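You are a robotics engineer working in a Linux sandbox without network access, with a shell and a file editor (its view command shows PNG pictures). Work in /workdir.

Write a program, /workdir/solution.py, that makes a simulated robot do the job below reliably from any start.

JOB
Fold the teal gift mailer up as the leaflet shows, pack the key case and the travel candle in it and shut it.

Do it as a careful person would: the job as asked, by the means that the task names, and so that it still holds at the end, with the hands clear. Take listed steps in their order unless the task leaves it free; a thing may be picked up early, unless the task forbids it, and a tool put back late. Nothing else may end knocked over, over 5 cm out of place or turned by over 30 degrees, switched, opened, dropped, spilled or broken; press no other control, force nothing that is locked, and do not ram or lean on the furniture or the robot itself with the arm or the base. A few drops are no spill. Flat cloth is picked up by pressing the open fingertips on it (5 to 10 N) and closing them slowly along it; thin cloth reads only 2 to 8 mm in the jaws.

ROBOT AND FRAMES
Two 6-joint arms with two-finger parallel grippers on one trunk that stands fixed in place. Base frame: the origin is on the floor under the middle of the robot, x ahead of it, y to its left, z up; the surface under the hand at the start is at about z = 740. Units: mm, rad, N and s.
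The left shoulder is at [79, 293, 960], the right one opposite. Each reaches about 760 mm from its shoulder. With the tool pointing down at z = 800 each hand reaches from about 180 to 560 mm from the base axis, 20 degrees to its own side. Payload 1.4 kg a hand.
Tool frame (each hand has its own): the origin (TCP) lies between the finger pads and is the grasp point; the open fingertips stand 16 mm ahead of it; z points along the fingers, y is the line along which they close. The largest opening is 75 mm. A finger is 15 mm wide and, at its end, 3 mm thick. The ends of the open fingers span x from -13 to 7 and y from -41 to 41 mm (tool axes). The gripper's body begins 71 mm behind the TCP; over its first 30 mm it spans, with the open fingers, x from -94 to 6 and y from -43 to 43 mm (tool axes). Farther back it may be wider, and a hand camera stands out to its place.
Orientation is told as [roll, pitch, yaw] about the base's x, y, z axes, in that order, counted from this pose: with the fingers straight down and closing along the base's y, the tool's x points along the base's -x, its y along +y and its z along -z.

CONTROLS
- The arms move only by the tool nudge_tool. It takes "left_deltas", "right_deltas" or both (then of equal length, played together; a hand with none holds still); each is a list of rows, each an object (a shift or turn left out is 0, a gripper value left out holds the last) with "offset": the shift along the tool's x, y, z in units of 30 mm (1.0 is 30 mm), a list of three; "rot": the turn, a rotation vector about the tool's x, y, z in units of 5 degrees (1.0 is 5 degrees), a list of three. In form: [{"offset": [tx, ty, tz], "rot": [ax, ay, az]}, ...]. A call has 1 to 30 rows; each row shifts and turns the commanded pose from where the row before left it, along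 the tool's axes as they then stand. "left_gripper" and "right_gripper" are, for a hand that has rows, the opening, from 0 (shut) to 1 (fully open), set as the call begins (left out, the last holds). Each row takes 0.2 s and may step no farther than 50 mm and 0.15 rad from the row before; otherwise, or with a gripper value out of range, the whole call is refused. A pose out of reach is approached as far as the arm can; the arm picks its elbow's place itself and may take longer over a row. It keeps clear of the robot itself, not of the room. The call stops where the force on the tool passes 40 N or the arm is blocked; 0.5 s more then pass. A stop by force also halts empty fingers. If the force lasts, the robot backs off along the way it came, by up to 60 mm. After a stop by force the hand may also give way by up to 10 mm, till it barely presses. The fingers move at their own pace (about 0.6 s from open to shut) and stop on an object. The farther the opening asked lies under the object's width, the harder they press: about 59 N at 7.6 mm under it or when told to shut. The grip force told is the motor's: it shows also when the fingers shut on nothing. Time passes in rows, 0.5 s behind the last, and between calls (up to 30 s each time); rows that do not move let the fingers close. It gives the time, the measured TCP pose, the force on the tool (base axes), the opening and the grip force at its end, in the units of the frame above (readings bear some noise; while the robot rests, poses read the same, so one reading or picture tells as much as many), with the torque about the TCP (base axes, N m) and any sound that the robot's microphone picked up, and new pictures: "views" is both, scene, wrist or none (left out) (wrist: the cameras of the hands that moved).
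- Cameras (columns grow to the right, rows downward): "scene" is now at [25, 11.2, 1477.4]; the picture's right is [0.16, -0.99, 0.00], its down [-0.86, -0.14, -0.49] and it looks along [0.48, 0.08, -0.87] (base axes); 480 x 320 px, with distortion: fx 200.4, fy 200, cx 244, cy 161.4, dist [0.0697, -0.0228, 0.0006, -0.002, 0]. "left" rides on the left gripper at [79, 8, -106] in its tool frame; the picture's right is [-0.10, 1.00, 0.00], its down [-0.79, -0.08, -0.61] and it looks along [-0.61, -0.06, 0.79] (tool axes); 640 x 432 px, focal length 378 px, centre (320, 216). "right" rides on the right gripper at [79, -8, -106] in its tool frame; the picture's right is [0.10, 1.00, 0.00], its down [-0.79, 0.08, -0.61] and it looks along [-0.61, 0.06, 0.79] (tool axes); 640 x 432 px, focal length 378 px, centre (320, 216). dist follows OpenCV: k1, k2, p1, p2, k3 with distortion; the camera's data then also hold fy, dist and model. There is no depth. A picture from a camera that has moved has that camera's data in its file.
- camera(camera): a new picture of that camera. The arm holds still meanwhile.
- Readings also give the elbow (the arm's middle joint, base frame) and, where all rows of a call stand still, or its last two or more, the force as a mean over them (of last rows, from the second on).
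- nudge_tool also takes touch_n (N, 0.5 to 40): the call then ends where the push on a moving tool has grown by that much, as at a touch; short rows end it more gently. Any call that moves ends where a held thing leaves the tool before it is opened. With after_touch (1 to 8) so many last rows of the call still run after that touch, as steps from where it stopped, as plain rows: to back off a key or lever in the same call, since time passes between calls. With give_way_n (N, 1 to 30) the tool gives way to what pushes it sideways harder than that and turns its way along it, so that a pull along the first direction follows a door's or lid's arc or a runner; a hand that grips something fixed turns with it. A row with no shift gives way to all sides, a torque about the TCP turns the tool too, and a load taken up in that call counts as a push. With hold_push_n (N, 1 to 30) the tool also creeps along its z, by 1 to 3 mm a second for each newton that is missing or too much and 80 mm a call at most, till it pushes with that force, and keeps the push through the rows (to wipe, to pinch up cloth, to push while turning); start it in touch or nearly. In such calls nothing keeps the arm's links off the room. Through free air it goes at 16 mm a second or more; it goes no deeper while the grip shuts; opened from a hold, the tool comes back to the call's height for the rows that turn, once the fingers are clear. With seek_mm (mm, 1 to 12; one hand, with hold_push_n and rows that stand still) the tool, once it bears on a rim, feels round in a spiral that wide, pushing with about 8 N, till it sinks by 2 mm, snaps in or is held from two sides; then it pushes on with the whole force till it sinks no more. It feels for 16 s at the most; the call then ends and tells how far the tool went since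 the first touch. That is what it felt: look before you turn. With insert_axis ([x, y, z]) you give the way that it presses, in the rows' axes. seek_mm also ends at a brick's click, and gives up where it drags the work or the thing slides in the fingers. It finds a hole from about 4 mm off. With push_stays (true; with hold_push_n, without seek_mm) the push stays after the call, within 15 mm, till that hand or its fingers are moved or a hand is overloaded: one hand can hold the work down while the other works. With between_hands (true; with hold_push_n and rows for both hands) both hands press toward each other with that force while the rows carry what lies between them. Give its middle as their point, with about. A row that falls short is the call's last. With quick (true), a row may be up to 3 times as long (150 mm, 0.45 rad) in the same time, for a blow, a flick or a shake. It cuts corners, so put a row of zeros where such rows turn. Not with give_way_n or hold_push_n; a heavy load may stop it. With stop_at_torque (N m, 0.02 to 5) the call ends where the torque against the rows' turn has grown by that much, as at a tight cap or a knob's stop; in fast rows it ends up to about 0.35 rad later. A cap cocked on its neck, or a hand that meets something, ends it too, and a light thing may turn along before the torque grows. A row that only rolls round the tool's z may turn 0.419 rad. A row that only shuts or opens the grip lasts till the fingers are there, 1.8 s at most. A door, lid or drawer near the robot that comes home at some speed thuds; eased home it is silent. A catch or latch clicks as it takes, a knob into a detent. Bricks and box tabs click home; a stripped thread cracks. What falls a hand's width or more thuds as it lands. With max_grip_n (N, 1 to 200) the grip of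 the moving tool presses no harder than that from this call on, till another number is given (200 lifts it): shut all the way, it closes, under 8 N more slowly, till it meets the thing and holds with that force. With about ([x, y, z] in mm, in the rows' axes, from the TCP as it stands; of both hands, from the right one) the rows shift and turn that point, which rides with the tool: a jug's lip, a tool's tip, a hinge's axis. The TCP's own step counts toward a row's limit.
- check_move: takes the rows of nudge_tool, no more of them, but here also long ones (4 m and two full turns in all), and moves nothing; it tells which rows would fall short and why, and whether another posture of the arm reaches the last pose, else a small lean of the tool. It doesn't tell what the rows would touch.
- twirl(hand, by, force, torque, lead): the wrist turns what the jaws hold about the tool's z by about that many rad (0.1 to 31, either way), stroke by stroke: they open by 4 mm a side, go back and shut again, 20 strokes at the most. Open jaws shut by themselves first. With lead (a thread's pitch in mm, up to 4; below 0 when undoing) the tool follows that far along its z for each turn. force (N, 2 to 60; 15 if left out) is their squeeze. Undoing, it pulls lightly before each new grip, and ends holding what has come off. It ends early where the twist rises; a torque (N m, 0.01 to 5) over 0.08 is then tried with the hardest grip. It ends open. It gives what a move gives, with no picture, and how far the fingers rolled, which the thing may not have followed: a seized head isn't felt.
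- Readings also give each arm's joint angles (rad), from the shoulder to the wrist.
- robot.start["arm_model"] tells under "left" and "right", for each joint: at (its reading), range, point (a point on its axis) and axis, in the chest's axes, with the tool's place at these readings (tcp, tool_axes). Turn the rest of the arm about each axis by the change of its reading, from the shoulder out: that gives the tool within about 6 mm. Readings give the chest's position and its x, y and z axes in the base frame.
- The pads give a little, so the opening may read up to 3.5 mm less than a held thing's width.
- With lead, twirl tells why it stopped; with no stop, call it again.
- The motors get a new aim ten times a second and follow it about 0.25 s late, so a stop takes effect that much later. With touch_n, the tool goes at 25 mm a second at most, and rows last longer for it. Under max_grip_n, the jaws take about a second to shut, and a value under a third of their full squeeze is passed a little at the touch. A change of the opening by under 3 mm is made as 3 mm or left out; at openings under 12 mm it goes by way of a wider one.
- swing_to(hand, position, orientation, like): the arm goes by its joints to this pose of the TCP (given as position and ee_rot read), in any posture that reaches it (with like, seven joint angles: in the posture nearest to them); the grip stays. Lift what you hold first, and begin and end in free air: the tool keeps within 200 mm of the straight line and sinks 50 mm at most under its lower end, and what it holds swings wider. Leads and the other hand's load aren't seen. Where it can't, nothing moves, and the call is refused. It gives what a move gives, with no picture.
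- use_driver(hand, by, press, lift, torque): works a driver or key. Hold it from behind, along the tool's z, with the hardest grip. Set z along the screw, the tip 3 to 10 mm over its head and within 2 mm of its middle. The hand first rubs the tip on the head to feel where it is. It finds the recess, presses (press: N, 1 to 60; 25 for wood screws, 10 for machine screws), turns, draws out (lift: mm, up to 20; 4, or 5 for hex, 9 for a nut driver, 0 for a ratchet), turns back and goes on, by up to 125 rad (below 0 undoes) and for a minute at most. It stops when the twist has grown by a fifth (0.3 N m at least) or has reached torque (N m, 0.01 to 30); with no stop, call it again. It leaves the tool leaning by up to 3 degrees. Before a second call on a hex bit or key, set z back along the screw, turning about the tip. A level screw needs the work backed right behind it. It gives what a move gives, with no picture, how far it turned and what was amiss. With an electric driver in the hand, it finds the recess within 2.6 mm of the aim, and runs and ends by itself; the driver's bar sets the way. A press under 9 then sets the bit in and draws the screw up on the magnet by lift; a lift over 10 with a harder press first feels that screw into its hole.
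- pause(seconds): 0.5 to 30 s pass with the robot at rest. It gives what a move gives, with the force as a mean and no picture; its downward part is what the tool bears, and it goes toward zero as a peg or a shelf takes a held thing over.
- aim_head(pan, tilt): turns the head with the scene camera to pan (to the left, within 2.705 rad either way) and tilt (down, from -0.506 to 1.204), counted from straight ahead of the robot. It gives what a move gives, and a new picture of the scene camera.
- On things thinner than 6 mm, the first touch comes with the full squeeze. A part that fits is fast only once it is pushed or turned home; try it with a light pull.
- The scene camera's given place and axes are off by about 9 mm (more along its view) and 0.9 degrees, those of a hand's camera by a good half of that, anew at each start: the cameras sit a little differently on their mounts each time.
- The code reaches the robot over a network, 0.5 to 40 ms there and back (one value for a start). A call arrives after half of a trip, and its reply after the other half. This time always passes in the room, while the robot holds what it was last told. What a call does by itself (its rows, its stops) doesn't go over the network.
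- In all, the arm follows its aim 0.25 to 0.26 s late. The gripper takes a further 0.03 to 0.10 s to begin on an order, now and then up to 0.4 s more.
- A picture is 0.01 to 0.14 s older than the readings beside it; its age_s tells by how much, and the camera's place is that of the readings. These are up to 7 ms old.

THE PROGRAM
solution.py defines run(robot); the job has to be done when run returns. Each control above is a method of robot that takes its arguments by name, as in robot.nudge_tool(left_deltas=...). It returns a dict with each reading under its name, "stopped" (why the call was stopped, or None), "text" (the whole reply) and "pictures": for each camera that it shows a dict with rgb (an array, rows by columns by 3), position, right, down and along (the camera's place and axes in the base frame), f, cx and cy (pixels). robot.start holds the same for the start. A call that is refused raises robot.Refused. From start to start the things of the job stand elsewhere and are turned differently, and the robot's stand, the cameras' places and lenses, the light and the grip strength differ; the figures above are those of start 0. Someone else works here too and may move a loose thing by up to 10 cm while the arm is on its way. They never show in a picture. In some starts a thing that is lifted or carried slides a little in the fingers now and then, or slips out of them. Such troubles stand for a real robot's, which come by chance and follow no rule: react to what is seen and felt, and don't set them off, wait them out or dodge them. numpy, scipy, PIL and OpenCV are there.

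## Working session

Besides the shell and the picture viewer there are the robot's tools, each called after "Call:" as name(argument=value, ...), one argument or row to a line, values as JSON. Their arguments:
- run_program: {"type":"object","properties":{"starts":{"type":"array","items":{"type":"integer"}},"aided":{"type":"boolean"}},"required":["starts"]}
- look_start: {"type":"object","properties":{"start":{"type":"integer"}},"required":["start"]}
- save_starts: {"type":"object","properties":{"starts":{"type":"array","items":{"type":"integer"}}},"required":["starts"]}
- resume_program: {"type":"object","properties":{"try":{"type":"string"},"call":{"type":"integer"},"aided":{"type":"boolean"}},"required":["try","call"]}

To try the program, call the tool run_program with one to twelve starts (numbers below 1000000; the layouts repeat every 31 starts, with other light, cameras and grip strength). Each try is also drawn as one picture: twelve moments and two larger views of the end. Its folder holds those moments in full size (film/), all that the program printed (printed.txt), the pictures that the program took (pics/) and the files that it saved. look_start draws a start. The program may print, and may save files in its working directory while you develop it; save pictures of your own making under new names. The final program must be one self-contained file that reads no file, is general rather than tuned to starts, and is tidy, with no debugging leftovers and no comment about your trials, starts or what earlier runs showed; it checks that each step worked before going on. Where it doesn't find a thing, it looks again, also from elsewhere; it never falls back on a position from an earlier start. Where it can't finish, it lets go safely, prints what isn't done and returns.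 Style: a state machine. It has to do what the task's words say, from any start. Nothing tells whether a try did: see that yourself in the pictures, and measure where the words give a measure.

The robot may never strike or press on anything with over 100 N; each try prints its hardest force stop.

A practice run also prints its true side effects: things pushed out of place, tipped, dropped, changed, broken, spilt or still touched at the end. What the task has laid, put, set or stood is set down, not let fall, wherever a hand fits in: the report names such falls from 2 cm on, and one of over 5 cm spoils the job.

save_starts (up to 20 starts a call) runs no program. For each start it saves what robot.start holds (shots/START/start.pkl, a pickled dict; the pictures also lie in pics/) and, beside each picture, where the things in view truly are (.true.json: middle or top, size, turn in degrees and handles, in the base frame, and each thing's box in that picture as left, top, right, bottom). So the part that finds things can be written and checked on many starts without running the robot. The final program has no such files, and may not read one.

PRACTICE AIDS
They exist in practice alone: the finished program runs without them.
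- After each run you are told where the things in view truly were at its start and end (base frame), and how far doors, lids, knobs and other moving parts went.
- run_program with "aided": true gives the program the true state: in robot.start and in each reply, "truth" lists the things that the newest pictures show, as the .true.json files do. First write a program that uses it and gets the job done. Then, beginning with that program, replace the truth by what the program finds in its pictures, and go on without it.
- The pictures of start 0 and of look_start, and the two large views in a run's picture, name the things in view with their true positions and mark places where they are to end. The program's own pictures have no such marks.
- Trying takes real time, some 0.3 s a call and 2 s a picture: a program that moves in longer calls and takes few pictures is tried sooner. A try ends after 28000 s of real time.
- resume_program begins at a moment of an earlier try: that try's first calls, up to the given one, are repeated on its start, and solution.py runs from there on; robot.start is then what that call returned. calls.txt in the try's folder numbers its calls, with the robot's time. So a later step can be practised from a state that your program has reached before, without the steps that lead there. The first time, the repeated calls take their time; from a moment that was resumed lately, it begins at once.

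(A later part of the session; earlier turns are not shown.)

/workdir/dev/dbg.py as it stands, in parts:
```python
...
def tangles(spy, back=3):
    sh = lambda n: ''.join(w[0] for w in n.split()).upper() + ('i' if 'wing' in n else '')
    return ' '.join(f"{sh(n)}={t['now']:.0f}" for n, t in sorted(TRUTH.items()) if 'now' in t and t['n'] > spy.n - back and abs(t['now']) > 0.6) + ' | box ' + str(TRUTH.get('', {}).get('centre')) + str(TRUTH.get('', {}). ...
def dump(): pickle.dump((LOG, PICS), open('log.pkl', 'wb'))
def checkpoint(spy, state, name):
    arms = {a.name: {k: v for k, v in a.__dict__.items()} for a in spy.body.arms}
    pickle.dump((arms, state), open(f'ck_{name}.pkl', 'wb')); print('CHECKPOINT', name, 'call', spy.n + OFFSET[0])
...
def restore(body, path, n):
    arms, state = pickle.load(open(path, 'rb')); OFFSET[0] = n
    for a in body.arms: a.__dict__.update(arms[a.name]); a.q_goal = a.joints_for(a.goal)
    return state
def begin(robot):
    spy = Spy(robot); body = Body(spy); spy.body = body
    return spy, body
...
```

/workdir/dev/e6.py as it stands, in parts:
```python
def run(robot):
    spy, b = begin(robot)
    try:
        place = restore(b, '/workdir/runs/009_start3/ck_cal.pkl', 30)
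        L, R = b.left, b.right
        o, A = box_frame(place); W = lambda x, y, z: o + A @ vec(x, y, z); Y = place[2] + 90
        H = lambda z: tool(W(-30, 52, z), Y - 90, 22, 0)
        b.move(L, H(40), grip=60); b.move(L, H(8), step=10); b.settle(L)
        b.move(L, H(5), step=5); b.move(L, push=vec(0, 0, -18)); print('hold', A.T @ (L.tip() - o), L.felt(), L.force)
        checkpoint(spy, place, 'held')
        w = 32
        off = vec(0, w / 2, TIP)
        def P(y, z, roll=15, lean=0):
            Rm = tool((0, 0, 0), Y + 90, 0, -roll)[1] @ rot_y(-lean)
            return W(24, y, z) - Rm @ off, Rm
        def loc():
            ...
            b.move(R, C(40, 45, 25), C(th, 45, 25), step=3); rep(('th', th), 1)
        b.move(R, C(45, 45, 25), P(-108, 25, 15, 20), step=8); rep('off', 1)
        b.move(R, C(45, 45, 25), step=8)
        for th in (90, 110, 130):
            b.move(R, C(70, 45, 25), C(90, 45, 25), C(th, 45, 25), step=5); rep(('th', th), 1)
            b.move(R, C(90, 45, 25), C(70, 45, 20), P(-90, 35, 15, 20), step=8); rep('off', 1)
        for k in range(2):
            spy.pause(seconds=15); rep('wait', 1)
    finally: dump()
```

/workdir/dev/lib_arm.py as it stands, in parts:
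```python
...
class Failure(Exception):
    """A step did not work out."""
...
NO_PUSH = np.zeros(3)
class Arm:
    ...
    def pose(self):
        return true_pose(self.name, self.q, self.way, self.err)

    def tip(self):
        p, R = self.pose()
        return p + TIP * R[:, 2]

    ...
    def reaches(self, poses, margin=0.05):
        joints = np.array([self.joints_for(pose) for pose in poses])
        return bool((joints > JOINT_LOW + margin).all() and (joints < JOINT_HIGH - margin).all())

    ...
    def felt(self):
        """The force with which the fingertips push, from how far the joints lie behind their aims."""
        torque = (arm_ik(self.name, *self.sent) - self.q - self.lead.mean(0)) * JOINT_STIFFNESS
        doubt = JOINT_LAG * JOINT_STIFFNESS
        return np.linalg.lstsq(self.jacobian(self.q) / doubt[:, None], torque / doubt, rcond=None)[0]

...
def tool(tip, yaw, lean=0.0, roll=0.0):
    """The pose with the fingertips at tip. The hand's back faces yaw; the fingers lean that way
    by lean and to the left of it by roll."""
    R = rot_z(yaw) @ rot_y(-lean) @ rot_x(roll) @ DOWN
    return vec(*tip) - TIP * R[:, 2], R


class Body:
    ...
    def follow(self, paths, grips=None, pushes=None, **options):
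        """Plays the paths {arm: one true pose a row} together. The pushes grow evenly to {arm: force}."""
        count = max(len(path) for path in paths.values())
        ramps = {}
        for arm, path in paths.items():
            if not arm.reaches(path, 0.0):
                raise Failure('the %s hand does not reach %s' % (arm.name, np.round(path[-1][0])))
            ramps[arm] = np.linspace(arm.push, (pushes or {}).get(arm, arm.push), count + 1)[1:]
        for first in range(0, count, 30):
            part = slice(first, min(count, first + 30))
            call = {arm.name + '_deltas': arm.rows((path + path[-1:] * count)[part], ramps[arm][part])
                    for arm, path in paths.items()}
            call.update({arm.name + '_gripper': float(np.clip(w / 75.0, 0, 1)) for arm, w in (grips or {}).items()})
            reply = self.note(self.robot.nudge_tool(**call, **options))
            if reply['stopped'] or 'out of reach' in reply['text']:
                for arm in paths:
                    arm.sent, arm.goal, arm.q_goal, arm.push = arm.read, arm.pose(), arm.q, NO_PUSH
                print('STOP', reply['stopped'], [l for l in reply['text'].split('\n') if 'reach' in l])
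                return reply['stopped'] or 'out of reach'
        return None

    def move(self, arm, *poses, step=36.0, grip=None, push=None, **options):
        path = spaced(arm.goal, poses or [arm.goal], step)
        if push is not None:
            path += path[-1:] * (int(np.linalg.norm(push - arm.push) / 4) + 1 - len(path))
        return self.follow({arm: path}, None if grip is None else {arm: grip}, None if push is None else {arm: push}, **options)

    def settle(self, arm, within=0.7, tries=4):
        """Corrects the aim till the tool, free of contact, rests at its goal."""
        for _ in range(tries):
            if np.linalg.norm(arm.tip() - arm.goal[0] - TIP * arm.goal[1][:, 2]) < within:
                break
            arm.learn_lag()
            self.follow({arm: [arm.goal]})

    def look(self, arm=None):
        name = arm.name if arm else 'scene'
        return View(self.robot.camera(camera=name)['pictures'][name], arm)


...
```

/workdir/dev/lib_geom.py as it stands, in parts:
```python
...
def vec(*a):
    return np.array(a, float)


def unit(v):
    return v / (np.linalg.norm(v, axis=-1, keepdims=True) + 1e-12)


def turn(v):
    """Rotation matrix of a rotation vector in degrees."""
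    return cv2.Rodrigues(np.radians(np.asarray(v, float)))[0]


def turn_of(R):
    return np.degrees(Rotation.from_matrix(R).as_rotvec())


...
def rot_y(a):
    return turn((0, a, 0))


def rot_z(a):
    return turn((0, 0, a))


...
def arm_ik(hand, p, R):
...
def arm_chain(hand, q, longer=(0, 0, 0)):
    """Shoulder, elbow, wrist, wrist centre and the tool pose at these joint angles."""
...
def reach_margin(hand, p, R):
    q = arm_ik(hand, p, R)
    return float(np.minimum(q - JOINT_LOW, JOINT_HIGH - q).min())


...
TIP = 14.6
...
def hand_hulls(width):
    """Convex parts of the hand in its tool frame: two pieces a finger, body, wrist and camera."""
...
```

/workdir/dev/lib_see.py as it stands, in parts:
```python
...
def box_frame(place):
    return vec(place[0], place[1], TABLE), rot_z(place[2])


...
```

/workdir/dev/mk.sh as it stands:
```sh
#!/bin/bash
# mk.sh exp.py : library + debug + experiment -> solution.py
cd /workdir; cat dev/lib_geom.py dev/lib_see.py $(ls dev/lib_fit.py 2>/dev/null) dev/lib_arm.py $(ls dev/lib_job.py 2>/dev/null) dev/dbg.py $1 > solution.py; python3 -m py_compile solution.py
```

```bash
cd /workdir; cat > dev/coll.py <<'EOF'
import sys,pickle,re
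exec(open('dev/lib_geom.py').read())
from scipy.spatial import ConvexHull
from scipy.optimize import nnls
np.set_printoptions(precision=0,suppress=True,linewidth=170)
def dist(A,B):
    M=(A[:,None]-B[None]).reshape(-1,3)
    w,r=nnls(np.r_[M.T,np.full((1,len(M)),1e4)],np.r_[0,0,0,1e4]); return np.linalg.norm(M.T@w)
names=['f1t','f1r','f2t','f2r','root','body','wrist','cam','link4','fore']
def parts(hand,pose,w):
    P=[h@pose[1].T+pose[0] for h in hand_hulls(w)]
    sh,el,wr,ce,_=arm_chain(hand,arm_ik(hand,*pose))
    return P+[np.array([wr,ce]),np.array([el,wr])]
D=pickle.load(open(sys.argv[1],'rb'))
for sent,read,wl,wr,p1,p2,t in D:
    m=re.search(r'short: row 2 \(row 2: the arm would meet the other arm; short by ([\d.]+) mm and 0.0 rad',t)
    if not m: continue
    s=float(m[1]); p=(p2[0]+unit(p1[0]-p2[0])*s,p2[1])
    A=parts('left',sent,wl);B=parts('right',p,wr)
    d=np.array([[dist(a,b)-(35 if i>7 else 0)-(35 if j>7 else 0) for j,b in enumerate(B)] for i,a in enumerate(A)])
    o=np.argsort(d.ravel())[:3]
    print(int(s),int(wl),int(wr),[(names[k//10],names[k%10],int(d.ravel()[k])) for k in o])
EOF
python3 dev/coll.py runs/019_start3/coll.pkl
```

```text
164 0 40 [('body', 'f1t', 29), ('root', 'f1t', 29), ('body', 'f1r', 29)]
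171 0 40 [('body', 'body', 21), ('body', 'root', 21), ('wrist', 'body', 27)]
131 0 40 [('body', 'f1t', 0), ('wrist', 'root', 6), ('wrist', 'f1r', 8)]
191 0 40 [('body', 'f1t', 49), ('link4', 'root', 53), ('wrist', 'root', 54)]
165 0 40 [('root', 'f1t', 10), ('body', 'root', 10), ('body', 'f1r', 11)]
114 0 40 [('f2r', 'f1t', 0), ('body', 'f1t', 0), ('wrist', 'root', 0)]
183 0 40 [('link4', 'root', 15), ('link4', 'body', 18), ('wrist', 'root', 18)]
134 74 0 [('body', 'body', 0), ('root', 'body', 0), ('f1r', 'root', 0)]
125 74 0 [('wrist', 'body', 0), ('body', 'root', 0), ('body', 'f1r', 0)]
71 74 0 [('cam', 'f1r', 0), ('cam', 'f2r', 0), ('cam', 'root', 0)]
210 74 0 [('wrist', 'body', 50), ('wrist', 'root', 60), ('link4', 'body', 61)]
132 74 0 [('body', 'root', 5), ('wrist', 'root', 7), ('wrist', 'body', 11)]
162 74 0 [('cam', 'body', 0), ('cam', 'f2r', 0), ('cam', 'f1r', 0)]
76 74 0 [('cam', 'f1r', 0), ('cam', 'f1t', 0), ('cam', 'f2r', 0)]
123 74 0 [('root', 'root', 20), ('body', 'root', 23), ('body', 'body', 23)]
103 74 0 [('cam', 'body', 0), ('cam', 'root', 0), ('cam', 'f1r', 0)]
113 74 0 [('body', 'root', 11), ('wrist', 'root', 14), ('wrist', 'body', 17)]
155 74 74 [('cam', 'root', 0), ('cam', 'body', 0), ('cam', 'wrist', 0)]
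147 74 74 [('wrist', 'root', 26), ('link4', 'root', 26), ('wrist', 'body', 32)]
119 74 74 [('root', 'root', 18), ('root', 'f1r', 19), ('cam', 'cam', 21)]
149 74 74 [('cam', 'f2r', 0), ('cam', 'root', 0), ('cam', 'f2t', 0)]
170 74 74 [('cam', 'f2t', 7), ('cam', 'f2r', 16), ('cam', 'root', 38)]
83 74 74 [('cam', 'wrist', 0), ('root', 'root', 0), ('body', 'body', 0)]
203 74 74 [('cam', 'root', 1), ('cam', 'body', 14), ('cam', 'f2r', 15)]
171 74 74 [('cam', 'root', 0), ('cam', 'body', 2), ('cam', 'f2r', 2)]
170 74 74 [('cam', 'root', 0), ('cam', 'f1r', 4), ('cam', 'f2r', 4)]
149 74 74 [('wrist', 'root', 0), ('body', 'f2r', 0), ('body', 'root', 1)]
53 74 74 [('cam', 'body', 0), ('body', 'root', 0), ('body', 'f1r', 0)]
78 74 74 [('body', 'body', 0), ('root', 'f1r', 0), ('body', 'root', 0)]
170 0 39 [('root', 'f1r', 0), ('body', 'root', 0), ('root', 'root', 0)]
88 0 39 [('body', 'f1r', 0), ('root', 'f1r', 0), ('body', 'root', 0)]
190 0 39 [('body', 'root', 6), ('body', 'body', 13), ('body', 'f1r', 20)]
108 0 39 [('body', 'f2r', 0), ('body', 'root', 0), ('body', 'body', 3)]
63 0 39 [('f1r', 'f1t', 0), ('root', 'f1r', 0), ('root', 'f1t', 0)]
135 0 39 [('body', 'wrist', 0), ('f2r', 'root', 0), ('f2r', 'body', 0)]
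144 0 39 [('link4', 'root', 0), ('wrist', 'root', 0), ('wrist', 'body', 0)]
93 0 39 [('root', 'f1t', 0), ('wrist', 'root', 0), ('root', 'f1r', 0)]
88 0 39 [('root', 'body', 0), ('root', 'root', 0), ('body', 'body', 3)]
150 74 39 [('wrist', 'root', 6), ('link4', 'root', 8), ('wrist', 'body', 11)]
121 74 39 [('body', 'f1r', 0), ('body', 'f1t', 0), ('root', 'f1t', 0)]
145 74 39 [('fore', 'body', 68), ('fore', 'wrist', 69), ('fore', 'link4', 70)]
198 74 39 [('link4', 'root', 31), ('wrist', 'root', 33), ('link4', 'body', 34)]
164 74 39 [('root', 'body', 0), ('root', 'f1r', 0), ('f2r', 'root', 0)]
172 0 74 [('link4', 'root', -3), ('wrist', 'root', 0), ('link4', 'f1r', 8)]
16 0 74 [('body', 'body', 0), ('root', 'f1r', 0), ('body', 'root', 0)]
34 0 74 [('cam', 'link4', -2), ('cam', 'body', 0), ('cam', 'wrist', 0)]
137 0 74 [('cam', 'f1r', 10), ('cam', 'root', 21), ('cam', 'f1t', 23)]
35 0 74 [('cam', 'link4', 0), ('cam', 'wrist', 0), ('cam', 'body', 1)]
68 0 74 [('cam', 'f1r', 0), ('cam', 'root', 0), ('cam', 'body', 0)]
214 74 39 [('cam', 'f2t', 54), ('cam', 'f2r', 64), ('cam', 'root', 66)]
154 74 39 [('root', 'f2r', 4), ('body', 'root', 5), ('root', 'root', 5)]
66 74 39 [('root', 'f1r', 0), ('body', 'root', 0), ('root', 'root', 0)]
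129 74 39 [('link4', 'root', 15), ('wrist', 'root', 16), ('link4', 'body', 17)]
212 74 39 [('wrist', 'cam', 17), ('body', 'cam', 19), ('body', 'root', 35)]
105 74 39 [('root', 'f1t', 4), ('body', 'f1r', 8), ('body', 'f1t', 9)]
161 74 39 [('wrist', 'root', 13), ('link4', 'root', 15), ('wrist', 'body', 16)]
40 74 39 [('body', 'root', 0), ('body', 'f2r', 0), ('wrist', 'root', 0)]
88 74 74 [('wrist', 'root', 0), ('wrist', 'body', 0), ('link4', 'root', 3)]
87 74 74 [('body', 'f1t', 0), ('f2r', 'f1t', 0), ('body', 'f1r', 0)]
154 74 74 [('wrist', 'root', 8), ('body', 'f2r', 15), ('wrist', 'f2r', 17)]
```

```bash
cd /workdir; cat > dev/e7.py <<'EOF'
from scipy.optimize import nnls
def dist(A,B):
    M=(A[:,None]-B[None]).reshape(-1,3)
    w,r=nnls(np.r_[M.T,np.full((1,len(M)),1e4)],np.r_[0,0,0,1e4]); return np.linalg.norm(M.T@w)
def parts(hand,pose,w):
    P=[h@pose[1].T+pose[0] for h in hand_hulls(w)]
    sh,el,wr,ce,_=arm_chain(hand,arm_ik(hand,*pose))
    return P+[np.array([wr,ce]),np.array([el,wr])]
def gap(A, B): return min(dist(a,b)-(35 if i>7 else 0)-(35 if j>7 else 0) for j,b in enumerate(B) for i,a in enumerate(A))
def run(robot):
    spy, b = begin(robot)
    rng = np.random.default_rng(1); D = []
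    try:
        L, R = b.left, b.right
        b.move(R, tool((330, -400, 960), 0))
        for i in range(22):
            pl = tool((rng.uniform(330, 450), rng.uniform(-20, 90), 880), rng.choice([-90, -90, -90, -45, 0, -130, 40]), rng.uniform(0, 28), rng.uniform(-15, 15))
            if not L.reaches([pl]): continue
            b.move(L, pl, grip=rng.choice([0, 75]))
            b.move(R, tool((330, -400, 960), 0), grip=rng.choice([0, 40, 75]))
            A = parts('left', L.sent, L.width)
            for j in range(30):
                tgt = L.tip() + rng.uniform(-1, 1, 3) * (60, 20, 50) + (0, 0, 15)
                u = (rot_z(rng.uniform(-170, -10)) @ rot_y(-rng.uniform(0, 35)))[:, 0]
                o = (rng.choice([90, 90, 90, 45, 0, 0, 130, -40]), rng.uniform(-10, 28), rng.uniform(-30, 30))
                t = 320
                for k in range(8):
                    g = gap(A, parts('right', tool(tgt + t * u, *o), R.width)); t -= g - 45
                    if abs(g - 45) < 4 or t < 0: break
                P = [tool(tgt + (t + 100) * u + (0, -60, 0), *o)] + [tool(tgt + (t - 3 * k) * u, *o) for k in range(29)]
                if min(reach_margin('right', *p) for p in P) < 0.05: continue
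                rows = []; s = R.sent
                for p in P:
                    rows.append({'offset': (s[1].T @ (p[0] - s[0]) / 30).tolist(), 'rot': (turn_of(s[1].T @ p[1]) / 5).tolist()}); s = p
                r = spy.check_move(right_deltas=rows)
                D.append((L.sent, L.read, L.width, R.width, P, r['text']))
        pickle.dump(D, open('coll.pkl', 'wb')); print(len(D))
    finally: pass
EOF
dev/mk.sh dev/e7.py
```

```text
(no output)
```

Call:
run_program(
  starts=[3],
)

```text
start 3: the program ran to its end; ended at 69 s after 243 calls; force stops 0; side effects: none; picture: runs/020_start3/film.png
truly, at the start (base frame, mm): teal gift mailer middle [376.0, -16.0, 741.0], turned -82.0 degrees; key case middle [475.0, 291.0, 748.0], turned -176.0 degrees; teal gift mailer inside top [380.0, -15.0, 743.0], turned -82.0 degrees; travel candle middle [473.0, -322.0, 749.0], turned -135.0 degrees; teal gift mailer left outer wall middle [359.0, 101.0, 741.0], turned to -0.0 degrees (shut 90.0, open 0.0); teal gift mailer left wall top middle [354.0, 133.0, 741.0], turned to -0.0 degrees (shut 90.0, open 0.0); teal gift mailer left front ear middle [282.0, 79.0, 741.0], turned to -0.0 degrees (shut 90.0, open 0.0); teal gift mailer left inner wall middle [349.0, 165.0, 741.0], turned to -0.0 degrees (shut 90.0, open 0.0); teal gift mailer left back ear middle [439.0, 102.0, 741.0], turned to 0.0 degrees (shut 90.0, open 0.0); teal gift mailer front wall middle [296.0, -28.0, 741.0], turned to 0.0 degrees (shut 90.0, open 0.0); teal gift mailer back wall middle [456.0, -4.0, 741.0], turned to -0.0 degrees (shut 90.0, open 0.0); teal gift mailer left lid wing middle [520.0, 105.0, 741.0], turned to 0.0 degrees (shut 90.0, open 0.0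); teal gift mailer lid middle [535.0, 7.0, 741.0], turned to -0.0 degrees (shut 90.0, open 0.0); teal gift mailer right front ear middle [313.0, -134.0, 741.0], turned to -0.0 degrees (shut 90.0, open 0.0); teal gift mailer right outer wall middle [393.0, -133.0, 741.0], turned to -0.0 degrees (shut 90.0, open 0.0); teal gift mailer right back ear middle [470.0, -111.0, 741.0], turned to 0.0 degrees (shut 90.0, open 0.0)
truly, at the end (base frame, mm): teal gift mailer middle [376.0, -16.0, 741.0], turned -82.0 degrees; key case middle [475.0, 291.0, 748.0], turned -176.0 degrees; teal gift mailer inside top [380.0, -15.0, 743.0], turned -82.0 degrees; travel candle middle [473.0, -322.0, 749.0], turned -135.0 degrees; teal gift mailer front wall middle [296.0, -28.0, 741.0], turned to 0.0 degrees (shut 90.0, open 0.0); teal gift mailer left outer wall middle [359.0, 101.0, 741.0], turned to -0.0 degrees (shut 90.0, open 0.0); teal gift mailer left front ear middle [282.0, 79.0, 741.0], turned to -0.0 degrees (shut 90.0, open 0.0); teal gift mailer back wall middle [456.0, -4.0, 741.0], turned to -0.0 degrees (shut 90.0, open 0.0); teal gift mailer left wall top middle [354.0, 133.0, 741.0], turned to -0.0 degrees (shut 90.0, open 0.0); teal gift mailer left back ear middle [439.0, 102.0, 741.0], turned to 0.0 degrees (shut 90.0, open 0.0); teal gift mailer left inner wall middle [349.0, 165.0, 741.0], turned to -0.0 degrees (shut 90.0, open 0.0); teal gift mailer right outer wall middle [393.0, -133.0, 741.0], turned to -0.0 degrees (shut 90.0, open 0.0); teal gift mailer right front ear middle [313.0, -134.0, 741.0], turned to -0.0 degrees (shut 90.0, open 0.0); teal gift mailer right back ear middle [470.0, -111.0, 741.0], turned to 0.0 degrees (shut 90.0, open 0.0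); teal gift mailer lid middle [535.0, 7.0, 741.0], turned to -0.0 degrees (shut 90.0, open 0.0); teal gift mailer right wall top middle [398.0, -165.0, 741.0], turned to -0.0 degrees (shut 90.0, open 0.0)
truly, parts that move: teal gift mailer left outer wall turns from 90 (shut) to 0 (open) degrees: -0 at the start, -0 to -0 on the way, -0 at the end; teal gift mailer left wall top turns from 90 (shut) to 0 (open) degrees: -0 at the start, -0 to -0 on the way, -0 at the end; teal gift mailer left front ear turns from 90 (shut) to 0 (open) degrees: -0 at the start, -0 to -0 on the way, -0 at the end; teal gift mailer left inner wall turns from 90 (shut) to 0 (open) degrees: -0 at the start, -0 to -0 on the way, -0 at the end; teal gift mailer left back ear turns from 90 (shut) to 0 (open) degrees: 0 at the start, 0 to 0 on the way, 0 at the end; teal gift mailer front wall turns from 90 (shut) to 0 (open) degrees: 0 at the start, 0 to 0 on the way, 0 at the end; teal gift mailer back wall turns from 90 (shut) to 0 (open) degrees: -0 at the start, -0 to -0 on the way, -0 at the end; teal gift mailer left lid wing turns from 90 (shut) to 0 (open) degrees: 0 at the start, 0 to 0 on the way, 0 at the end
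204
```

```bash
cd /workdir; cat > dev/coll.py <<'EOF'
import sys,pickle,re,collections
exec(open('dev/lib_geom.py').read())
from scipy.optimize import nnls
np.set_printoptions(precision=0,suppress=True,linewidth=170)
def dist(A,B):
    M=(A[:,None]-B[None]).reshape(-1,3)
    w,r=nnls(np.r_[M.T,np.full((1,len(M)),1e4)],np.r_[0,0,0,1e4]); return np.linalg.norm(M.T@w)
names=['ft','fr','ft','fr','root','body','wrist','cam','link4','fore']
def parts(hand,pose,w):
    P=[h@pose[1].T+pose[0] for h in hand_hulls(w)]
    sh,el,wr,ce,_=arm_chain(hand,arm_ik(hand,*pose))
    return P+[np.array([wr,ce]),np.array([el,wr])]
D=pickle.load(open(sys.argv[1],'rb')); G=collections.defaultdict(list); S=[]
for sent,read,wl,wr,P,t in D:
    m=re.search(r'\(row (\d+): ([^;]*); short by ([\d.]+) mm and ([\d.]+) rad',t)
    if not m: G['none'].append(0); continue
    k=int(m[1])-1
    if k<2 or 'other arm' not in m[2]: G[(k<2,m[2])].append(k); continue
    p=(P[k][0]+unit(P[k-1][0]-P[k][0])*min(3,float(m[3])),P[k][1])
    A=parts('left',sent,wl);B=parts('right',p,wr)
    d=np.array([[dist(a,b)-(35 if i>7 else 0)-(35 if j>7 else 0) for j,b in enumerate(B)] for i,a in enumerate(A)])
    o=np.argsort(d.ravel())[0]
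    G[tuple(sorted((names[o//10],names[o%10])))].append(int(d.min())); S.append((sent,wl,p,wr,unit(P[k][0]-P[k-1][0])))
for k,v in G.items(): print(k,sorted(v))
pickle.dump(S,open('v/coll_s.pkl','wb'))
EOF
python3 dev/coll.py runs/020_start3/coll.pkl
```

```text
none [0, 0, 0, 0, 0, 0, 0, 0, 0, 0, 0, 0, 0, 0, 0, 0, 0, 0, 0, 0, 0, 0, 0, 0, 0, 0, 0, 0, 0, 0, 0, 0, 0, 0, 0, 0, 0, 0, 0, 0, 0, 0, 0, 0, 0, 0, 0, 0, 0, 0, 0, 0, 0, 0, 0, 0, 0, 0, 0, 0, 0, 0, 0, 0, 0, 0, 0, 0, 0]
('body', 'root') [0, 0, 0, 0, 0, 0, 0, 0, 0, 0, 0, 0, 2, 3, 3, 3, 5, 6, 6, 6, 6, 8, 9, 9, 10, 16, 21, 22, 23, 23, 26, 27, 27, 30, 31, 42, 45, 45]
('fr', 'wrist') [0]
('root', 'root') [0, 0, 0, 0, 3, 3, 7, 10, 12, 15, 16, 20, 28, 30]
('body', 'fr') [0, 0, 0, 0, 0, 0, 0, 0, 0, 0, 0, 4, 12, 17]
('body', 'wrist') [0, 0, 14, 33]
(True, "the arm would meet the robot's body") [0, 0, 0, 0, 0, 0, 0, 0, 0, 0, 0, 0]
('fr', 'root') [0, 0, 0, 0, 0, 0, 0]
('link4', 'root') [-5, -3, 8]
('root', 'wrist') [0, 0, 0, 2, 2, 3, 9, 21, 23, 26]
(True, 'the arm would meet the other arm') [1, 1, 1]
('body', 'fore') [4, 13, 29]
('body', 'body') [0, 0, 0, 0, 0, 0, 0, 0, 12, 22, 39]
('cam', 'cam') [0]
('ft', 'root') [0, 0]
('body', 'cam') [7, 14, 32]
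('cam', 'root') [7]
('body', 'link4') [25, 45]
('cam', 'wrist') [14]
('body', 'ft') [0]
('fore', 'link4') [-2]
('fr', 'fr') [0, 0, 0]
```

```bash
cd /workdir; cat > dev/coll2.py <<'EOF'
import sys,pickle,re,collections
exec(open('dev/lib_geom.py').read())
np.set_printoptions(precision=0,suppress=True,linewidth=170)
S=pickle.load(open('v/coll_s.pkl','rb'))
def seg(p,a,b,n=25): return np.linspace(a,b,n)@p[1].T+p[0]
out=[]
for a,wl,b,wr,u in S:
    A=seg(a,(-44,0,-166),(-44,0,-60));B=seg(b,(-44,0,-166),(-44,0,-60))
    d=np.linalg.norm(A[:,None]-B[None],axis=2); i,j=np.unravel_index(d.argmin(),d.shape)
    n=unit(B[j]-A[i])
    out.append((d.min(),i,j,wl,wr,*(100*a[1].T@n),*(-100*b[1].T@n)))
out=np.array(sorted(out)); print(out[::2])
EOF
python3 dev/coll2.py
```

```text
[[  63.   21.   24.    0.    0. -100.   -1.   -1.   -4.   69.   72.]
 [  76.   12.   24.    0.   40. -100.   -8.   -2.  -57.   15.   81.]
 [  76.   15.   24.   75.   75. -100.   -6.   -1.  -73.   21.   65.]
 [  84.   24.   24.   75.   75.  -95.  -26.   19.  -91.  -21.   36.]
 [  85.   24.   11.    0.   75.  -94.   13.   31.  -98.   21.    2.]
 [  87.   19.   24.    0.   75.  -19.  -98.    2.   -6.  -91.   41.]
 [  88.   24.   21.    0.   40.   37.  -92.   13.   36.  -93.   -2.]
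 [  91.   24.   22.   75.   40.  -82.  -46.   35.  -50.   86.    0.]
 [  94.   20.   24.   75.    0.  -85.  -53.    2.  -40.   72.   56.]
 [  95.   11.   24.    0.   75.  -69.  -72.   -2.  -59.   52.   62.]
 [  96.   24.   24.   75.   40.   61.  -79.    8.  -61.   77.   20.]
 [  98.   18.   24.   75.    0.   56.  -83.    2.  -49.   74.   46.]
 [  99.   19.   24.    0.   74.   34.  -94.   -0.  -31.   89.   33.]
 [ 100.   23.   24.   75.   75. -100.    4.   -1.    7.   92.   39.]
 [ 101.   23.   24.    0.   75.  -78.  -63.   -0.    5.   94.   32.]
 [ 102.    9.   24.    0.   74.  -11.  -99.   -1.  -48.   69.   54.]
 [ 103.   24.   24.    0.   75.  -89.  -42.   14.  -37.  -89.   25.]
 [ 103.   21.   24.   75.   40.   -7. -100.    1.   -1.  -93.   36.]
 [ 104.   10.   24.   75.   75.  -43.  -90.    0.  -44.  -82.   37.]
 [ 104.   18.   24.   75.   40.  -13.  -99.    1.   73.   63.   24.]
 [ 105.   24.   21.    0.   40.  -63.  -70.   33.  -50.  -86.   -0.]
 [ 107.    0.   24.   75.    0.  -89.   45.   -5.  -74.   66.   15.]
 [ 107.   24.   14.   75.   75.  -75.   65.   10.   72.   69.    1.]
 [ 108.    9.   24.    0.   74.   -6. -100.   -1.  -55.   81.   19.]
 [ 108.    3.   24.   75.   40.  -43.  -90.   -1.   19.  -96.   19.]
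 [ 109.   24.   24.   75.   75.  -74.  -66.   13.  -99.    9.    9.]
 [ 110.    5.    0.   75.    0.  -84.  -54.    1.  -15.  -98.  -13.]
 [ 110.   17.   24.    0.    0.  -89.   46.    1.  -63.   68.   38.]
 [ 110.   21.   24.   75.   75.  -79.  -61.   -1.  -59.   72.   37.]
 [ 111.    3.   24.   75.   40.  -61.  -80.    2.  -63.  -74.   23.]
 [ 111.    7.   24.   75.   40.   11.  -99.    1.  -97.   -4.   25.]
 [ 115.   23.   24.   75.   40.  -35.  -94.   -0.   35.   93.    8.]
 [ 115.    6.   24.   75.   40.   25.  -97.   -0.  -97.  -25.    1.]
 [ 116.   21.   24.    0.   40.   73.  -68.   -0.   53.   84.   12.]
 [ 116.   24.   18.    0.    0.  -88.   44.   15.   46.   89.    1.]
 [ 117.   17.   24.    0.   75.  -99.  -10.    2.  -60.   76.   25.]
 [ 118.    5.   15.   75.    0.   -3. -100.   -0.   13.   99.    0.]
 [ 120.   11.   24.    0.    0.  -94.   34.   -1.   40.   87.   29.]
 [ 121.   24.   24.    0.   75.  -76.  -64.   13.  -75.  -64.   17.]
 [ 122.    0.   24.   75.    0.   12.  -99.  -12.    8.  -93.   35.]
 [ 123.   12.   24.    0.   75. -100.   -4.   -1.    2.   99.   15.]
 [ 124.    0.    0.    0.   40.   20.  -98.   -3.  -91.   40.   -2.]
 [ 124.    0.   10.   75.   40.  -82.  -57.   -0.  -80.  -59.   -0.]
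 [ 125.   14.   24.    0.    0.   48.  -88.   -0.  -35.   90.   27.]
 [ 127.   19.   24.    0.    0.   29.  -96.   -1.  -95.  -25.   18.]
 [ 127.   22.   21.   75.   75.  -16.  -99.    1.  -15.  -99.   -1.]
 [ 128.   16.   24.    0.    0.   44.  -90.    0.  -41.   88.   23.]
 [ 128.   24.   21.   75.   40.   22.  -98.   -0.  -20.   98.    1.]
 [ 129.    0.    3.    0.   75.   45.  -89.   -6.   25.   97.   -1.]
 [ 129.    2.    0.    0.   74.   72.  -69.   -1.  -69.   72.   -8.]
 [ 129.    3.    0.   75.   75.  -64.  -77.    1.  -67.  -72.  -20.]
 [ 130.   24.   24.   75.   40.   -2. -100.    9.   65.   76.    1.]
 [ 132.    9.   24.    0.   75.  -14.  -99.    1.  -21.  -97.    9.]
 [ 133.    2.   24.   75.    0.  -62.  -79.    1.  -78.   63.    6.]
 [ 136.   16.   24.   75.   40.   84.  -55.   -0.  -84.   55.    3.]
 [ 140.   24.   24.    0.    0.  -79.  -61.    1.  -99.   12.    0.]
 [ 143.    7.   21.    0.   75.  -50.  -87.    1.  -84.   54.   -1.]
 [ 149.   11.   15.    0.    0.   63.  -78.   -1.  -50.   86.    1.]
 [ 150.   13.   24.   75.   40.  -58.   81.   -1.  -42.   91.    6.]
 [ 154.   24.   15.    0.    0.   79.  -61.    7.  -99.  -15.   -0.]]
```

```bash
cd /workdir; cat > dev/coll2.py <<'EOF'
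import sys,pickle,re,collections
exec(open('dev/lib_geom.py').read())
np.set_printoptions(precision=0,suppress=True,linewidth=170)
S=pickle.load(open('v/coll_s.pkl','rb'))
D=pickle.load(open('runs/020_start3/coll.pkl','rb'))
N=[(s,wl,P[k],wr,0) for s,r,wl,wr,P,t in D if 'short' not in t for k in (12,20,29)]
ALL=S+N
def fr(hand,poses):
    o=[]
    for p in poses:
        sh,el,wr,ce,_=arm_chain(hand,arm_ik(hand,*p)); o.append((el,wr,ce,p[0],*p[1].T))
    return np.array(o)
A=fr('left',[s[0] for s in ALL]);B=fr('right',[s[2] for s in ALL])
t=np.linspace(0,1,7)[:,None]
def balls(F,x,s):
    T=lambda p:F[:,3]+p[0]*F[:,4]+p[1]*F[:,5]+p[2]*F[:,6]
    segs=[(F[:,0]*0.4+0.6*F[:,1],F[:,1],x[0]),(F[:,1],F[:,2],x[1]),(T((x[14],0,x[15])),T((x[2],0,x[3])),x[4]),(T((x[5],8*s,x[6])),T((x[7],8*s,x[8])),x[9]),(T((x[10],-x[13],x[11])),T((x[10],x[13],x[11])),x[12])]
    return np.concatenate([a[:,None]+(b-a)[:,None]*t for a,b,r in segs],1),np.repeat([r for a,b,r in segs],7)
def gaps(x):
    a,r=balls(A,x,1);b,_=balls(B,x,-1)
    d=(np.linalg.norm(a[:,:,None]-b[:,None],axis=-1)-r[:,None]-r[None]).reshape(len(a),-1)
    return d.min(1),d.argmin(1)
def res(x):
    g=gaps(x)[0]; return np.r_[g[:len(S)],np.minimum(g[len(S):],0),(x-x0)*0.02]
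x0=vec(50,50,-44,-110,55,0,-120,80,-115,20,-44,-80,40,5,-44,-166)
rng=np.random.default_rng(0);best=None
for k in range(12):
    f=least_squares(res,x0+rng.normal(size=16)*12*(k>0),loss='soft_l1',f_scale=3,max_nfev=60)
    if best is None or f.cost<best.cost: best=f
print(best.cost,best.x); g,k=gaps(best.x); print(np.sort(g[:len(S)])); print(np.sort(g[len(S):])[:20]); print(collections.Counter(tuple(sorted((int(i//35//7),int(i%35//7)))) for i in k[:len(S)]))
EOF
python3 dev/coll2.py
```

```text
2330.9623977665597 [  39.   67.  -70. -149.   44.    0. -120.   71. -140.    9.  -91. -106.    1.  -48.  -44. -166.]
[-37. -33. -26. -22. -21. -21. -18. -16. -15. -13. -12. -12. -11. -10. -10.  -9.  -9.  -9.  -9.  -9.  -8.  -8.  -8.  -8.  -7.  -7.  -7.  -7.  -6.  -6.  -6.  -6.  -6.
  -6.  -5.  -5.  -5.  -4.  -4.  -4.  -4.  -4.  -4.  -3.  -3.  -2.  -2.  -2.  -2.  -2.  -1.  -1.  -1.  -1.  -0.  -0.   0.   1.   2.   2.   2.   2.   2.   2.   3.   3.
   3.   3.   3.   3.   4.   4.   4.   4.   4.   4.   5.   5.   6.   6.   6.   6.   6.   7.   7.   7.   7.   8.   8.   8.   8.   8.   8.   8.   9.   9.   9.   9.   9.
   9.   9.  10.  10.  11.  11.  11.  12.  12.  13.  13.  13.  13.  15.  15.  15.  17.  18.  21.  22.  23.]
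[-22.  -9.  -9.  -5.  -4.  -4.  -4.  -4.  -3.  -2.  -2.  -0.  -0.  -0.   1.   2.   2.   2.   3.   3.]
Counter({(1, 1): 46, (1, 4): 30, (1, 2): 27, (2, 4): 8, (2, 2): 4, (0, 1): 3, (0, 4): 2})
```

```bash
cd /workdir; cat > dev/t1.py <<'EOF'
import pickle
exec(open('dev/coll.py').read().split("D=pickle")[0])
LOG,_=pickle.load(open('runs/018_start3/log.pkl','rb'))
for i,e in enumerate(LOG):
    if 'other arm' in e['reply']['text']:
        r=e['reply']; print([l for l in r['text'].split('\n') if 'reach' in l or 'joint' in l]); s=LOG[i-1]['arms']['right']['sent']
        for row in e['kw']['right_deltas'][:6]:
            s=(s[0]+s[1]@vec(*row['offset'])*30, s[1]@turn(vec(*row['rot'])*5))
        l=e['arms']['left']['sent']
        for h,p in (('left',l),('right',s)): print(h,arm_chain(h,arm_ik(h,*p))[:4],p[0])
        A=parts('left',l,60);B=parts('right',s,32)
        print(np.array([[dist(a,b) for j,b in enumerate(B)] for i,a in enumerate(A)]))
        break
EOF
python3 dev/t1.py; python3 dev/show.py 018 0:2 2 1; cp $(ls runs/018_start3/film/* | sed -n 7p) v/b.png
```

```text
['left_joint angles: [0.616, 0.791, 0.0, 1.637, 0.422, 1.269, -0.791]', 'right_joint angles: [0.965, 0.562, 0.0, 2.058, 0.405, 1.663, -0.714]', 'right hand out of reach, approached as far as the arm can: row 6 (row 6: the arm would meet the other arm; short by 3.0 mm and 0.0 rad)', "right joints allow a turn about the tool's z of: [0.0, -1.222]"]
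left (array([ 76., 289., 960.]), array([ 244.,  171., 1126.]), array([392.,  67., 949.]), array([394.,  65., 875.])) [368.  67. 705.]
right (array([  72., -284.,  960.]), array([ 148., -179., 1190.]), array([ 261.,  -26., 1024.]), array([272., -11., 953.])) [321. -37. 790.]
[[132. 144. 113. 126. 147. 160. 200. 238. 272. 342.]
 [113. 124.  83.  95. 112. 124. 164. 189. 237. 303.]
 [ 84.  94.  81.  92. 117. 130. 169. 210. 236. 309.]
 [ 37.  46.  21.  34.  68.  81. 120. 149. 187. 259.]
 [ 32.  41.   4.  19.  53.  66. 105. 131. 173. 244.]
 [ 45.  50.  11.  16.  23.  36.  76. 120. 147. 216.]
 [ 71.  68.  36.  27.  21.  26.  53. 138. 117. 166.]
 [165. 136. 157. 120. 107. 113. 151. 271. 224. 284.]
 [142. 120. 113.  68.  60.  61.  85. 186. 143. 177.]
 [190. 157. 165. 115.  99.  81.  92. 195. 137. 152.]]
runs/018_start3 4
```

View /workdir/v/b.png

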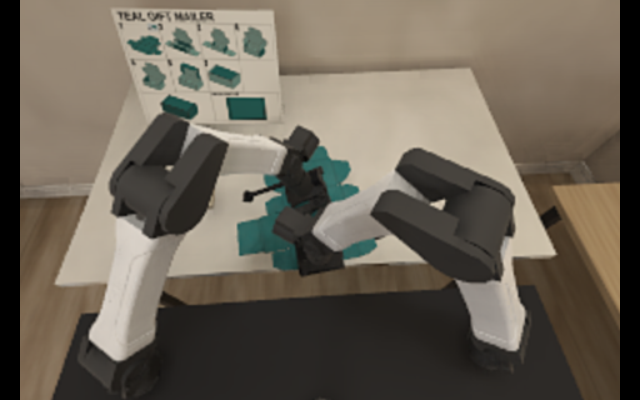

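```bash
cd /workdir; sed -i 's/H = lambda z: tool(W(-30, 52, z), Y - 90, 22, 0)/H = lambda z: tool(W(-50, 62, z), Y - 90, 16, 0)/; s/grip=60); b.move(L, H(8)/grip=50); b.move(L, H(8)/; s/W(24, y, z)/W(30, y, z)/' dev/e6.py; python3 - <<'EOF'
s=open('/workdir/dev/lib_arm.py').read()
old=s[s.index("            if reply['stopped'] or 'out of reach'"):s.index("        return None\n\n    def move")]
new='''            if reply['stopped'] or 'out of reach' in reply['text']:
                raise Failure('stopped: %s %s' % (reply['stopped'], [l for l in reply['text'].split('\\n') if 'reach' in l]))
'''
open('/workdir/dev/lib_arm.py','w').write(s.replace(old,new))
EOF
sed -i 's/    finally: dump()/    except Failure as e: print("FAIL", e)\n    finally: dump()/' dev/e6.py; dev/mk.sh dev/e6.py
```

```text
(no output)
```

Call:
resume_program(
  try="runs/009_start3",
  call=30,
  aided=true,
)

```text
start 3: the program ran to its end; ended at 158 s after 81 calls; force stops 0; side effects: gift is still touched; gift back is still touched; picture: runs/021_start3/film.png
truly, at the start (base frame, mm): teal gift mailer middle [376.0, -16.0, 741.0], turned -82.0 degrees; key case middle [475.0, 291.0, 748.0], turned -176.0 degrees; teal gift mailer inside top [380.0, -15.0, 743.0], turned -82.0 degrees; travel candle middle [473.0, -322.0, 749.0], turned -135.0 degrees; teal gift mailer left outer wall middle [359.0, 101.0, 741.0], turned to -0.0 degrees (shut 90.0, open 0.0); teal gift mailer left wall top middle [354.0, 133.0, 741.0], turned to -0.0 degrees (shut 90.0, open 0.0); teal gift mailer left front ear middle [282.0, 79.0, 741.0], turned to -0.0 degrees (shut 90.0, open 0.0); teal gift mailer left inner wall middle [349.0, 165.0, 741.0], turned to -0.0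 degrees (shut 90.0, open 0.0); teal gift mailer left back ear middle [439.0, 102.0, 741.0], turned to 0.0 degrees (shut 90.0, open 0.0); teal gift mailer front wall middle [296.0, -28.0, 741.0], turned to 0.0 degrees (shut 90.0, open 0.0); teal gift mailer back wall middle [456.0, -4.0, 741.0], turned to -0.0 degrees (shut 90.0, open 0.0); teal gift mailer left lid wing middle [520.0, 105.0, 741.0], turned to 0.0 degrees (shut 90.0, open 0.0); teal gift mailer lid middle [535.0, 7.0, 741.0], turned to -0.0 degrees (shut 90.0, open 0.0); teal gift mailer right front ear middle [313.0, -134.0, 741.0], turned to -0.0 degrees (shut 90.0, open 0.0); teal gift mailer right outer wall middle [393.0, -133.0, 741.0], turned to -0.0 degrees (shut 90.0, open 0.0); teal gift mailer right back ear middle [470.0, -111.0, 741.0], turned to 0.0 degrees (shut 90.0, open 0.0)
truly, at the end (base frame, mm): teal gift mailer middle [382.0, -17.0, 741.0], turned -78.0 degrees; key case middle [475.0, 291.0, 748.0], turned -176.0 degrees; teal gift mailer inside top [386.0, -16.0, 743.0], turned -78.0 degrees; travel candle middle [473.0, -322.0, 749.0], turned -135.0 degrees; teal gift mailer back wall middle [461.0, 0.0, 741.0], turned to -0.0 degrees (shut 90.0, open 0.0); teal gift mailer front wall middle [303.0, -33.0, 742.0], turned to -0.0 degrees (shut 90.0, open 0.0); teal gift mailer left back ear middle [438.0, 105.0, 742.0], turned to 0.0 degrees (shut 90.0, open 0.0); teal gift mailer left outer wall middle [358.0, 99.0, 742.0], turned to 0.0 degrees (shut 90.0, open 0.0); teal gift mailer right front ear middle [326.0, -138.0, 742.0], turned to 0.0 degrees (shut 90.0, open 0.0); teal gift mailer left lid wing middle [519.0, 113.0, 742.0], turned to 0.0 degrees (shut 90.0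, open 0.0); teal gift mailer lid middle [539.0, 16.0, 741.0], turned to 0.0 degrees (shut 90.0, open 0.0); teal gift mailer left wall top middle [351.0, 131.0, 742.0], turned to -0.0 degrees (shut 90.0, open 0.0); teal gift mailer right outer wall middle [406.0, -132.0, 742.0], turned to -0.0 degrees (shut 90.0, open 0.0); teal gift mailer left front ear middle [282.0, 72.0, 742.0], turned to 0.0 degrees (shut 90.0, open 0.0); teal gift mailer left inner wall middle [344.0, 162.0, 742.0], turned to -0.0 degrees (shut 90.0, open 0.0); teal gift mailer right back ear middle [482.0, -105.0, 742.0], turned to 0.0 degrees (shut 90.0, open 0.0)
truly, parts that move: teal gift mailer left outer wall turns from 90 (shut) to 0 (open) degrees: -0 at the start, -0 to -0 on the way, 0 at the end; teal gift mailer left wall top turns from 90 (shut) to 0 (open) degrees: -0 at the start, -0 to -0 on the way, -0 at the end; teal gift mailer left front ear turns from 90 (shut) to 0 (open) degrees: -0 at the start, -0 to -0 on the way, 0 at the end; teal gift mailer left inner wall turns from 90 (shut) to 0 (open) degrees: -0 at the start, -0 to -0 on the way, -0 at the end; teal gift mailer left back ear turns from 90 (shut) to 0 (open) degrees: 0 at the start, 0 to 0 on the way, 0 at the end; teal gift mailer front wall turns from 90 (shut) to 0 (open) degrees: 0 at the start, 0 to 0.9 on the way, -0 at the end; teal gift mailer back wall turns from 90 (shut) to 0 (open) degrees: -0 at the start, -0 to -0 on the way, -0 at the end; teal gift mailer left lid wing turns from 90 (shut) to 0 (open) degrees: 0 at the start, 0 to 0 on the way, 0 at the end
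hold [-49.8  61.5   2.2] [ -0.1  -0.1 -17.3] [ 2.3 -2.7 16.7]
CHECKPOINT held call 36
over [  31.6 -114.9    5.1] [-0.7 -0.5  2.5] 
down [  31.2 -115.4    0.6] [ 0.2  0.4 -2.9] 
pushed [  29.8 -106.4    1.3] [ 0.3  5.9 -4.4]  | box [377.0, -16.0, 741.0]-81.0
up [ 18.3 -71.2  31.4] [ 0.4 -0.8  3. ]  | box [379.0, -16.0, 741.0]-80.0
over [  28.5 -111.8    7.3] [-0.5 -0.   1.5] 
down [  30.4 -113.9    1.2] [ 0.1  0.6 -2.7] 
pushed [  28.5 -103.3    1. ] [ 0.4  5.7 -3.5]  | box [380.0, -16.0, 741.0]-79.0
up [ 16.9 -70.   34.2] [ 0.5  0.4 -0.7] FW=1 | box [380.0, -16.0, 741.0]-79.0
over [  31.1 -114.9    5.2] [ 0.6  0.4 -2.8] 
down [  31.8 -115.4    0.8] [ 0.5  0.6 -4.2] 
pushed [  27.5 -101.9    1.4] [ 0.3  5.4 -2.4]  | box [381.0, -17.0, 741.0]-79.0
up [ 16.2 -69.   30.8] [ 0.6 -1.   3.8] FW=1 | box [381.0, -17.0, 741.0]-79.0
over [  29.3 -113.8    7.1] [ 0.7  0.7 -3. ] 
down [  30.1 -114.3    0.8] [ 0.6  0.7 -3.7] 
pushed [  28.  -101.4    2.1] [ 0.4  5.6 -3.6]  | box [382.0, -17.0, 741.0]-78.0
up [ 17.  -68.5  31.7] [ 0.4 -0.4  2. ]  | box [382.0, -17.0, 741.0]-78.0
under [ 27.9 -92.4  30.8] [-0.3  0.1  1.8]  | box [382.0, -17.0, 741.0]-78.0
off [  27.5 -121.6   26.4] [-0.1 -0.8  2.6]  | box [382.0, -17.0, 741.0]-78.0
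in [ 29.2 -93.2  17.6] [-0.5  1.2 -2.9]  | box [382.0, -17.0, 741.0]-78.0
('th', 60) [ 29.9 -73.1  40. ] [ 0.7 -1.8  2.6]  | box [382.0, -17.0, 741.0]-78.0
off [  29.5 -105.8   24.2] [ 0.2 -0.5  0. ]  | box [382.0, -17.0, 741.0]-78.0
('th', 90) [ 30.3 -51.7  45. ] [-0.2  0.4 -2.3]  | box [382.0, -17.0, 741.0]-78.0
off [ 27.7 -86.6  34.6] [ 0.2 -1.  -0.3]  | box [382.0, -17.0, 741.0]-78.0
('th', 110) [ 30.1 -35.5  43.1] [-0.2  0.3 -2.5]  | box [382.0, -17.0, 741.0]-78.0
off [ 28.5 -86.6  36.9] [ 0.1 -0.5 -0.4]  | box [382.0, -17.0, 741.0]-78.0
('th', 130) [ 29.8 -22.6  34.1] [-0.4  0.9 -2.5]  | box [382.0, -17.0, 741.0]-78.0
off [ 27.  -85.3  36.7] [ 0.2 -1.1  0.3]  | box [382.0, -17.0, 741.0]-78.0
wait [ 27.  -85.3  36.7] [ 0.2 -1.1  0.3]  | box [382.0, -17.0, 741.0]-78.0
wait [ 27.  -85.3  36.7] [ 0.2 -1.1  0.3]  | box [382.0, -17.0, 741.0]-78.0
```

```bash
cd /workdir; cat > dev/e6.py <<'EOF'
def run(robot):
    spy, b = begin(robot)
    try:
        place = restore(b, '/workdir/runs/009_start3/ck_cal.pkl', 30)
        L, R = b.left, b.right
        o, A = box_frame(place); W = lambda x, y, z: o + A @ vec(x, y, z); Y = place[2] + 90
        H = lambda z, x=10: tool(W(x, 65, z), Y - 90, 14, 0)
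        b.move(L, H(40), grip=60); b.move(L, H(8), step=10); b.settle(L)
        b.move(L, H(4.5), step=5); b.move(L, push=vec(0, 0, -18)); print('hold', A.T @ (L.tip() - o), L.felt(), L.force)
        checkpoint(spy, place, 'held')
        w = 32
        off = vec(6.5, w / 2, TIP); offB = vec(-6.7, w / 2, TIP)
        def P(y, z, roll=15, lean=0, yaw=0, x=34):
            Rm = tool((0, 0, 0), Y + 90 + yaw, 0, -roll)[1] @ rot_y(-lean)
            return W(x, y, z) - Rm @ off, Rm
        def loc(f):
            p, Rm = R.pose(); return A.T @ (p + Rm @ f - o)
        def rep(n, pic=0):
            if pic: b.look(R)
            if pic > 1: b.look()
            print(n, loc(off), loc(offB), A.T @ R.felt(), tangles(spy, pic) if pic else '')
        def C(th, r, roll=15, lean=20, yaw=0, x=34): return P(-51.5 - r * np.cos(np.radians(th)), 1.3 + r * np.sin(np.radians(th)), roll, lean, yaw, x)
        for k in range(2):
            b.move(R, P(-116, 30, 12, 0, -10), grip=w); b.move(R, P(-116, 6, 12, 0, -10), step=10); b.settle(R); rep('over')
            b.move(R, P(-116, 0.8, 12, 0, -10), step=2, push=vec(0, 0, -1)); rep('down')
            b.move(R, P(-112.3, 0.8, 12, 0, -10), step=1, push=A @ vec(0, 5.5, -1)); rep('pushed', 1)
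            b.move(R, P(-112.3, 1.5, 12, 8, -10), P(-112.3, 1.5, 12, 20, -10), push=A @ vec(0, 5, 0)); rep('leaned', 1)
            b.move(R, P(-109, 1.5, 20, 20, 5)); rep('yawed', 1)
            b.move(R, C(5, 57, 20, 20, 5), C(20, 54, 20, 20, 5), step=3, push=A @ vec(0, 3.5, 0)); rep('up', 1)
            if (A.T @ R.felt())[1] > 2: break
            b.move(R, P(-113.5, 30, 10), push=NO_PUSH)
        else: return
        b.move(R, C(35, 47, 25), step=3, push=NO_PUSH); rep('under', 1)
        b.move(R, C(20, 66, 20), C(20, 75, 20), step=3); rep('off', 1)
        b.move(L, push=NO_PUSH); b.move(L, H(20), H(20, -55), H(8, -55)); b.move(L, H(4.5, -55), step=5); b.move(L, push=vec(0, 0, -15))
        b.move(R, P(-118, 4, 25, 20), P(-105, 4, 25, 20), C(20, 45, 25), step=4); rep('in', 1)
        for th in (60,):
            b.move(R, C(40, 45, 25), C(th, 45, 25), step=3); rep(('th', th), 1)
        b.move(R, C(45, 45, 25), P(-108, 25, 15, 20), step=8); rep('off', 1)
        b.move(R, C(45, 45, 25), step=8)
        for th in (90, 110, 130):
            b.move(R, C(70, 45, 25), C(90, 45, 25), C(th, 45, 25), step=5); rep(('th', th), 1)
            b.move(R, C(90, 45, 25), C(70, 45, 20), P(-90, 35, 15, 20), step=8); rep('off', 1)
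        for k in range(2):
            spy.pause(seconds=15); rep('wait', 1)
    except Failure as e: print("FAIL", e)
    finally: dump()
EOF
dev/mk.sh dev/e6.py
```

```text
(no output)
```

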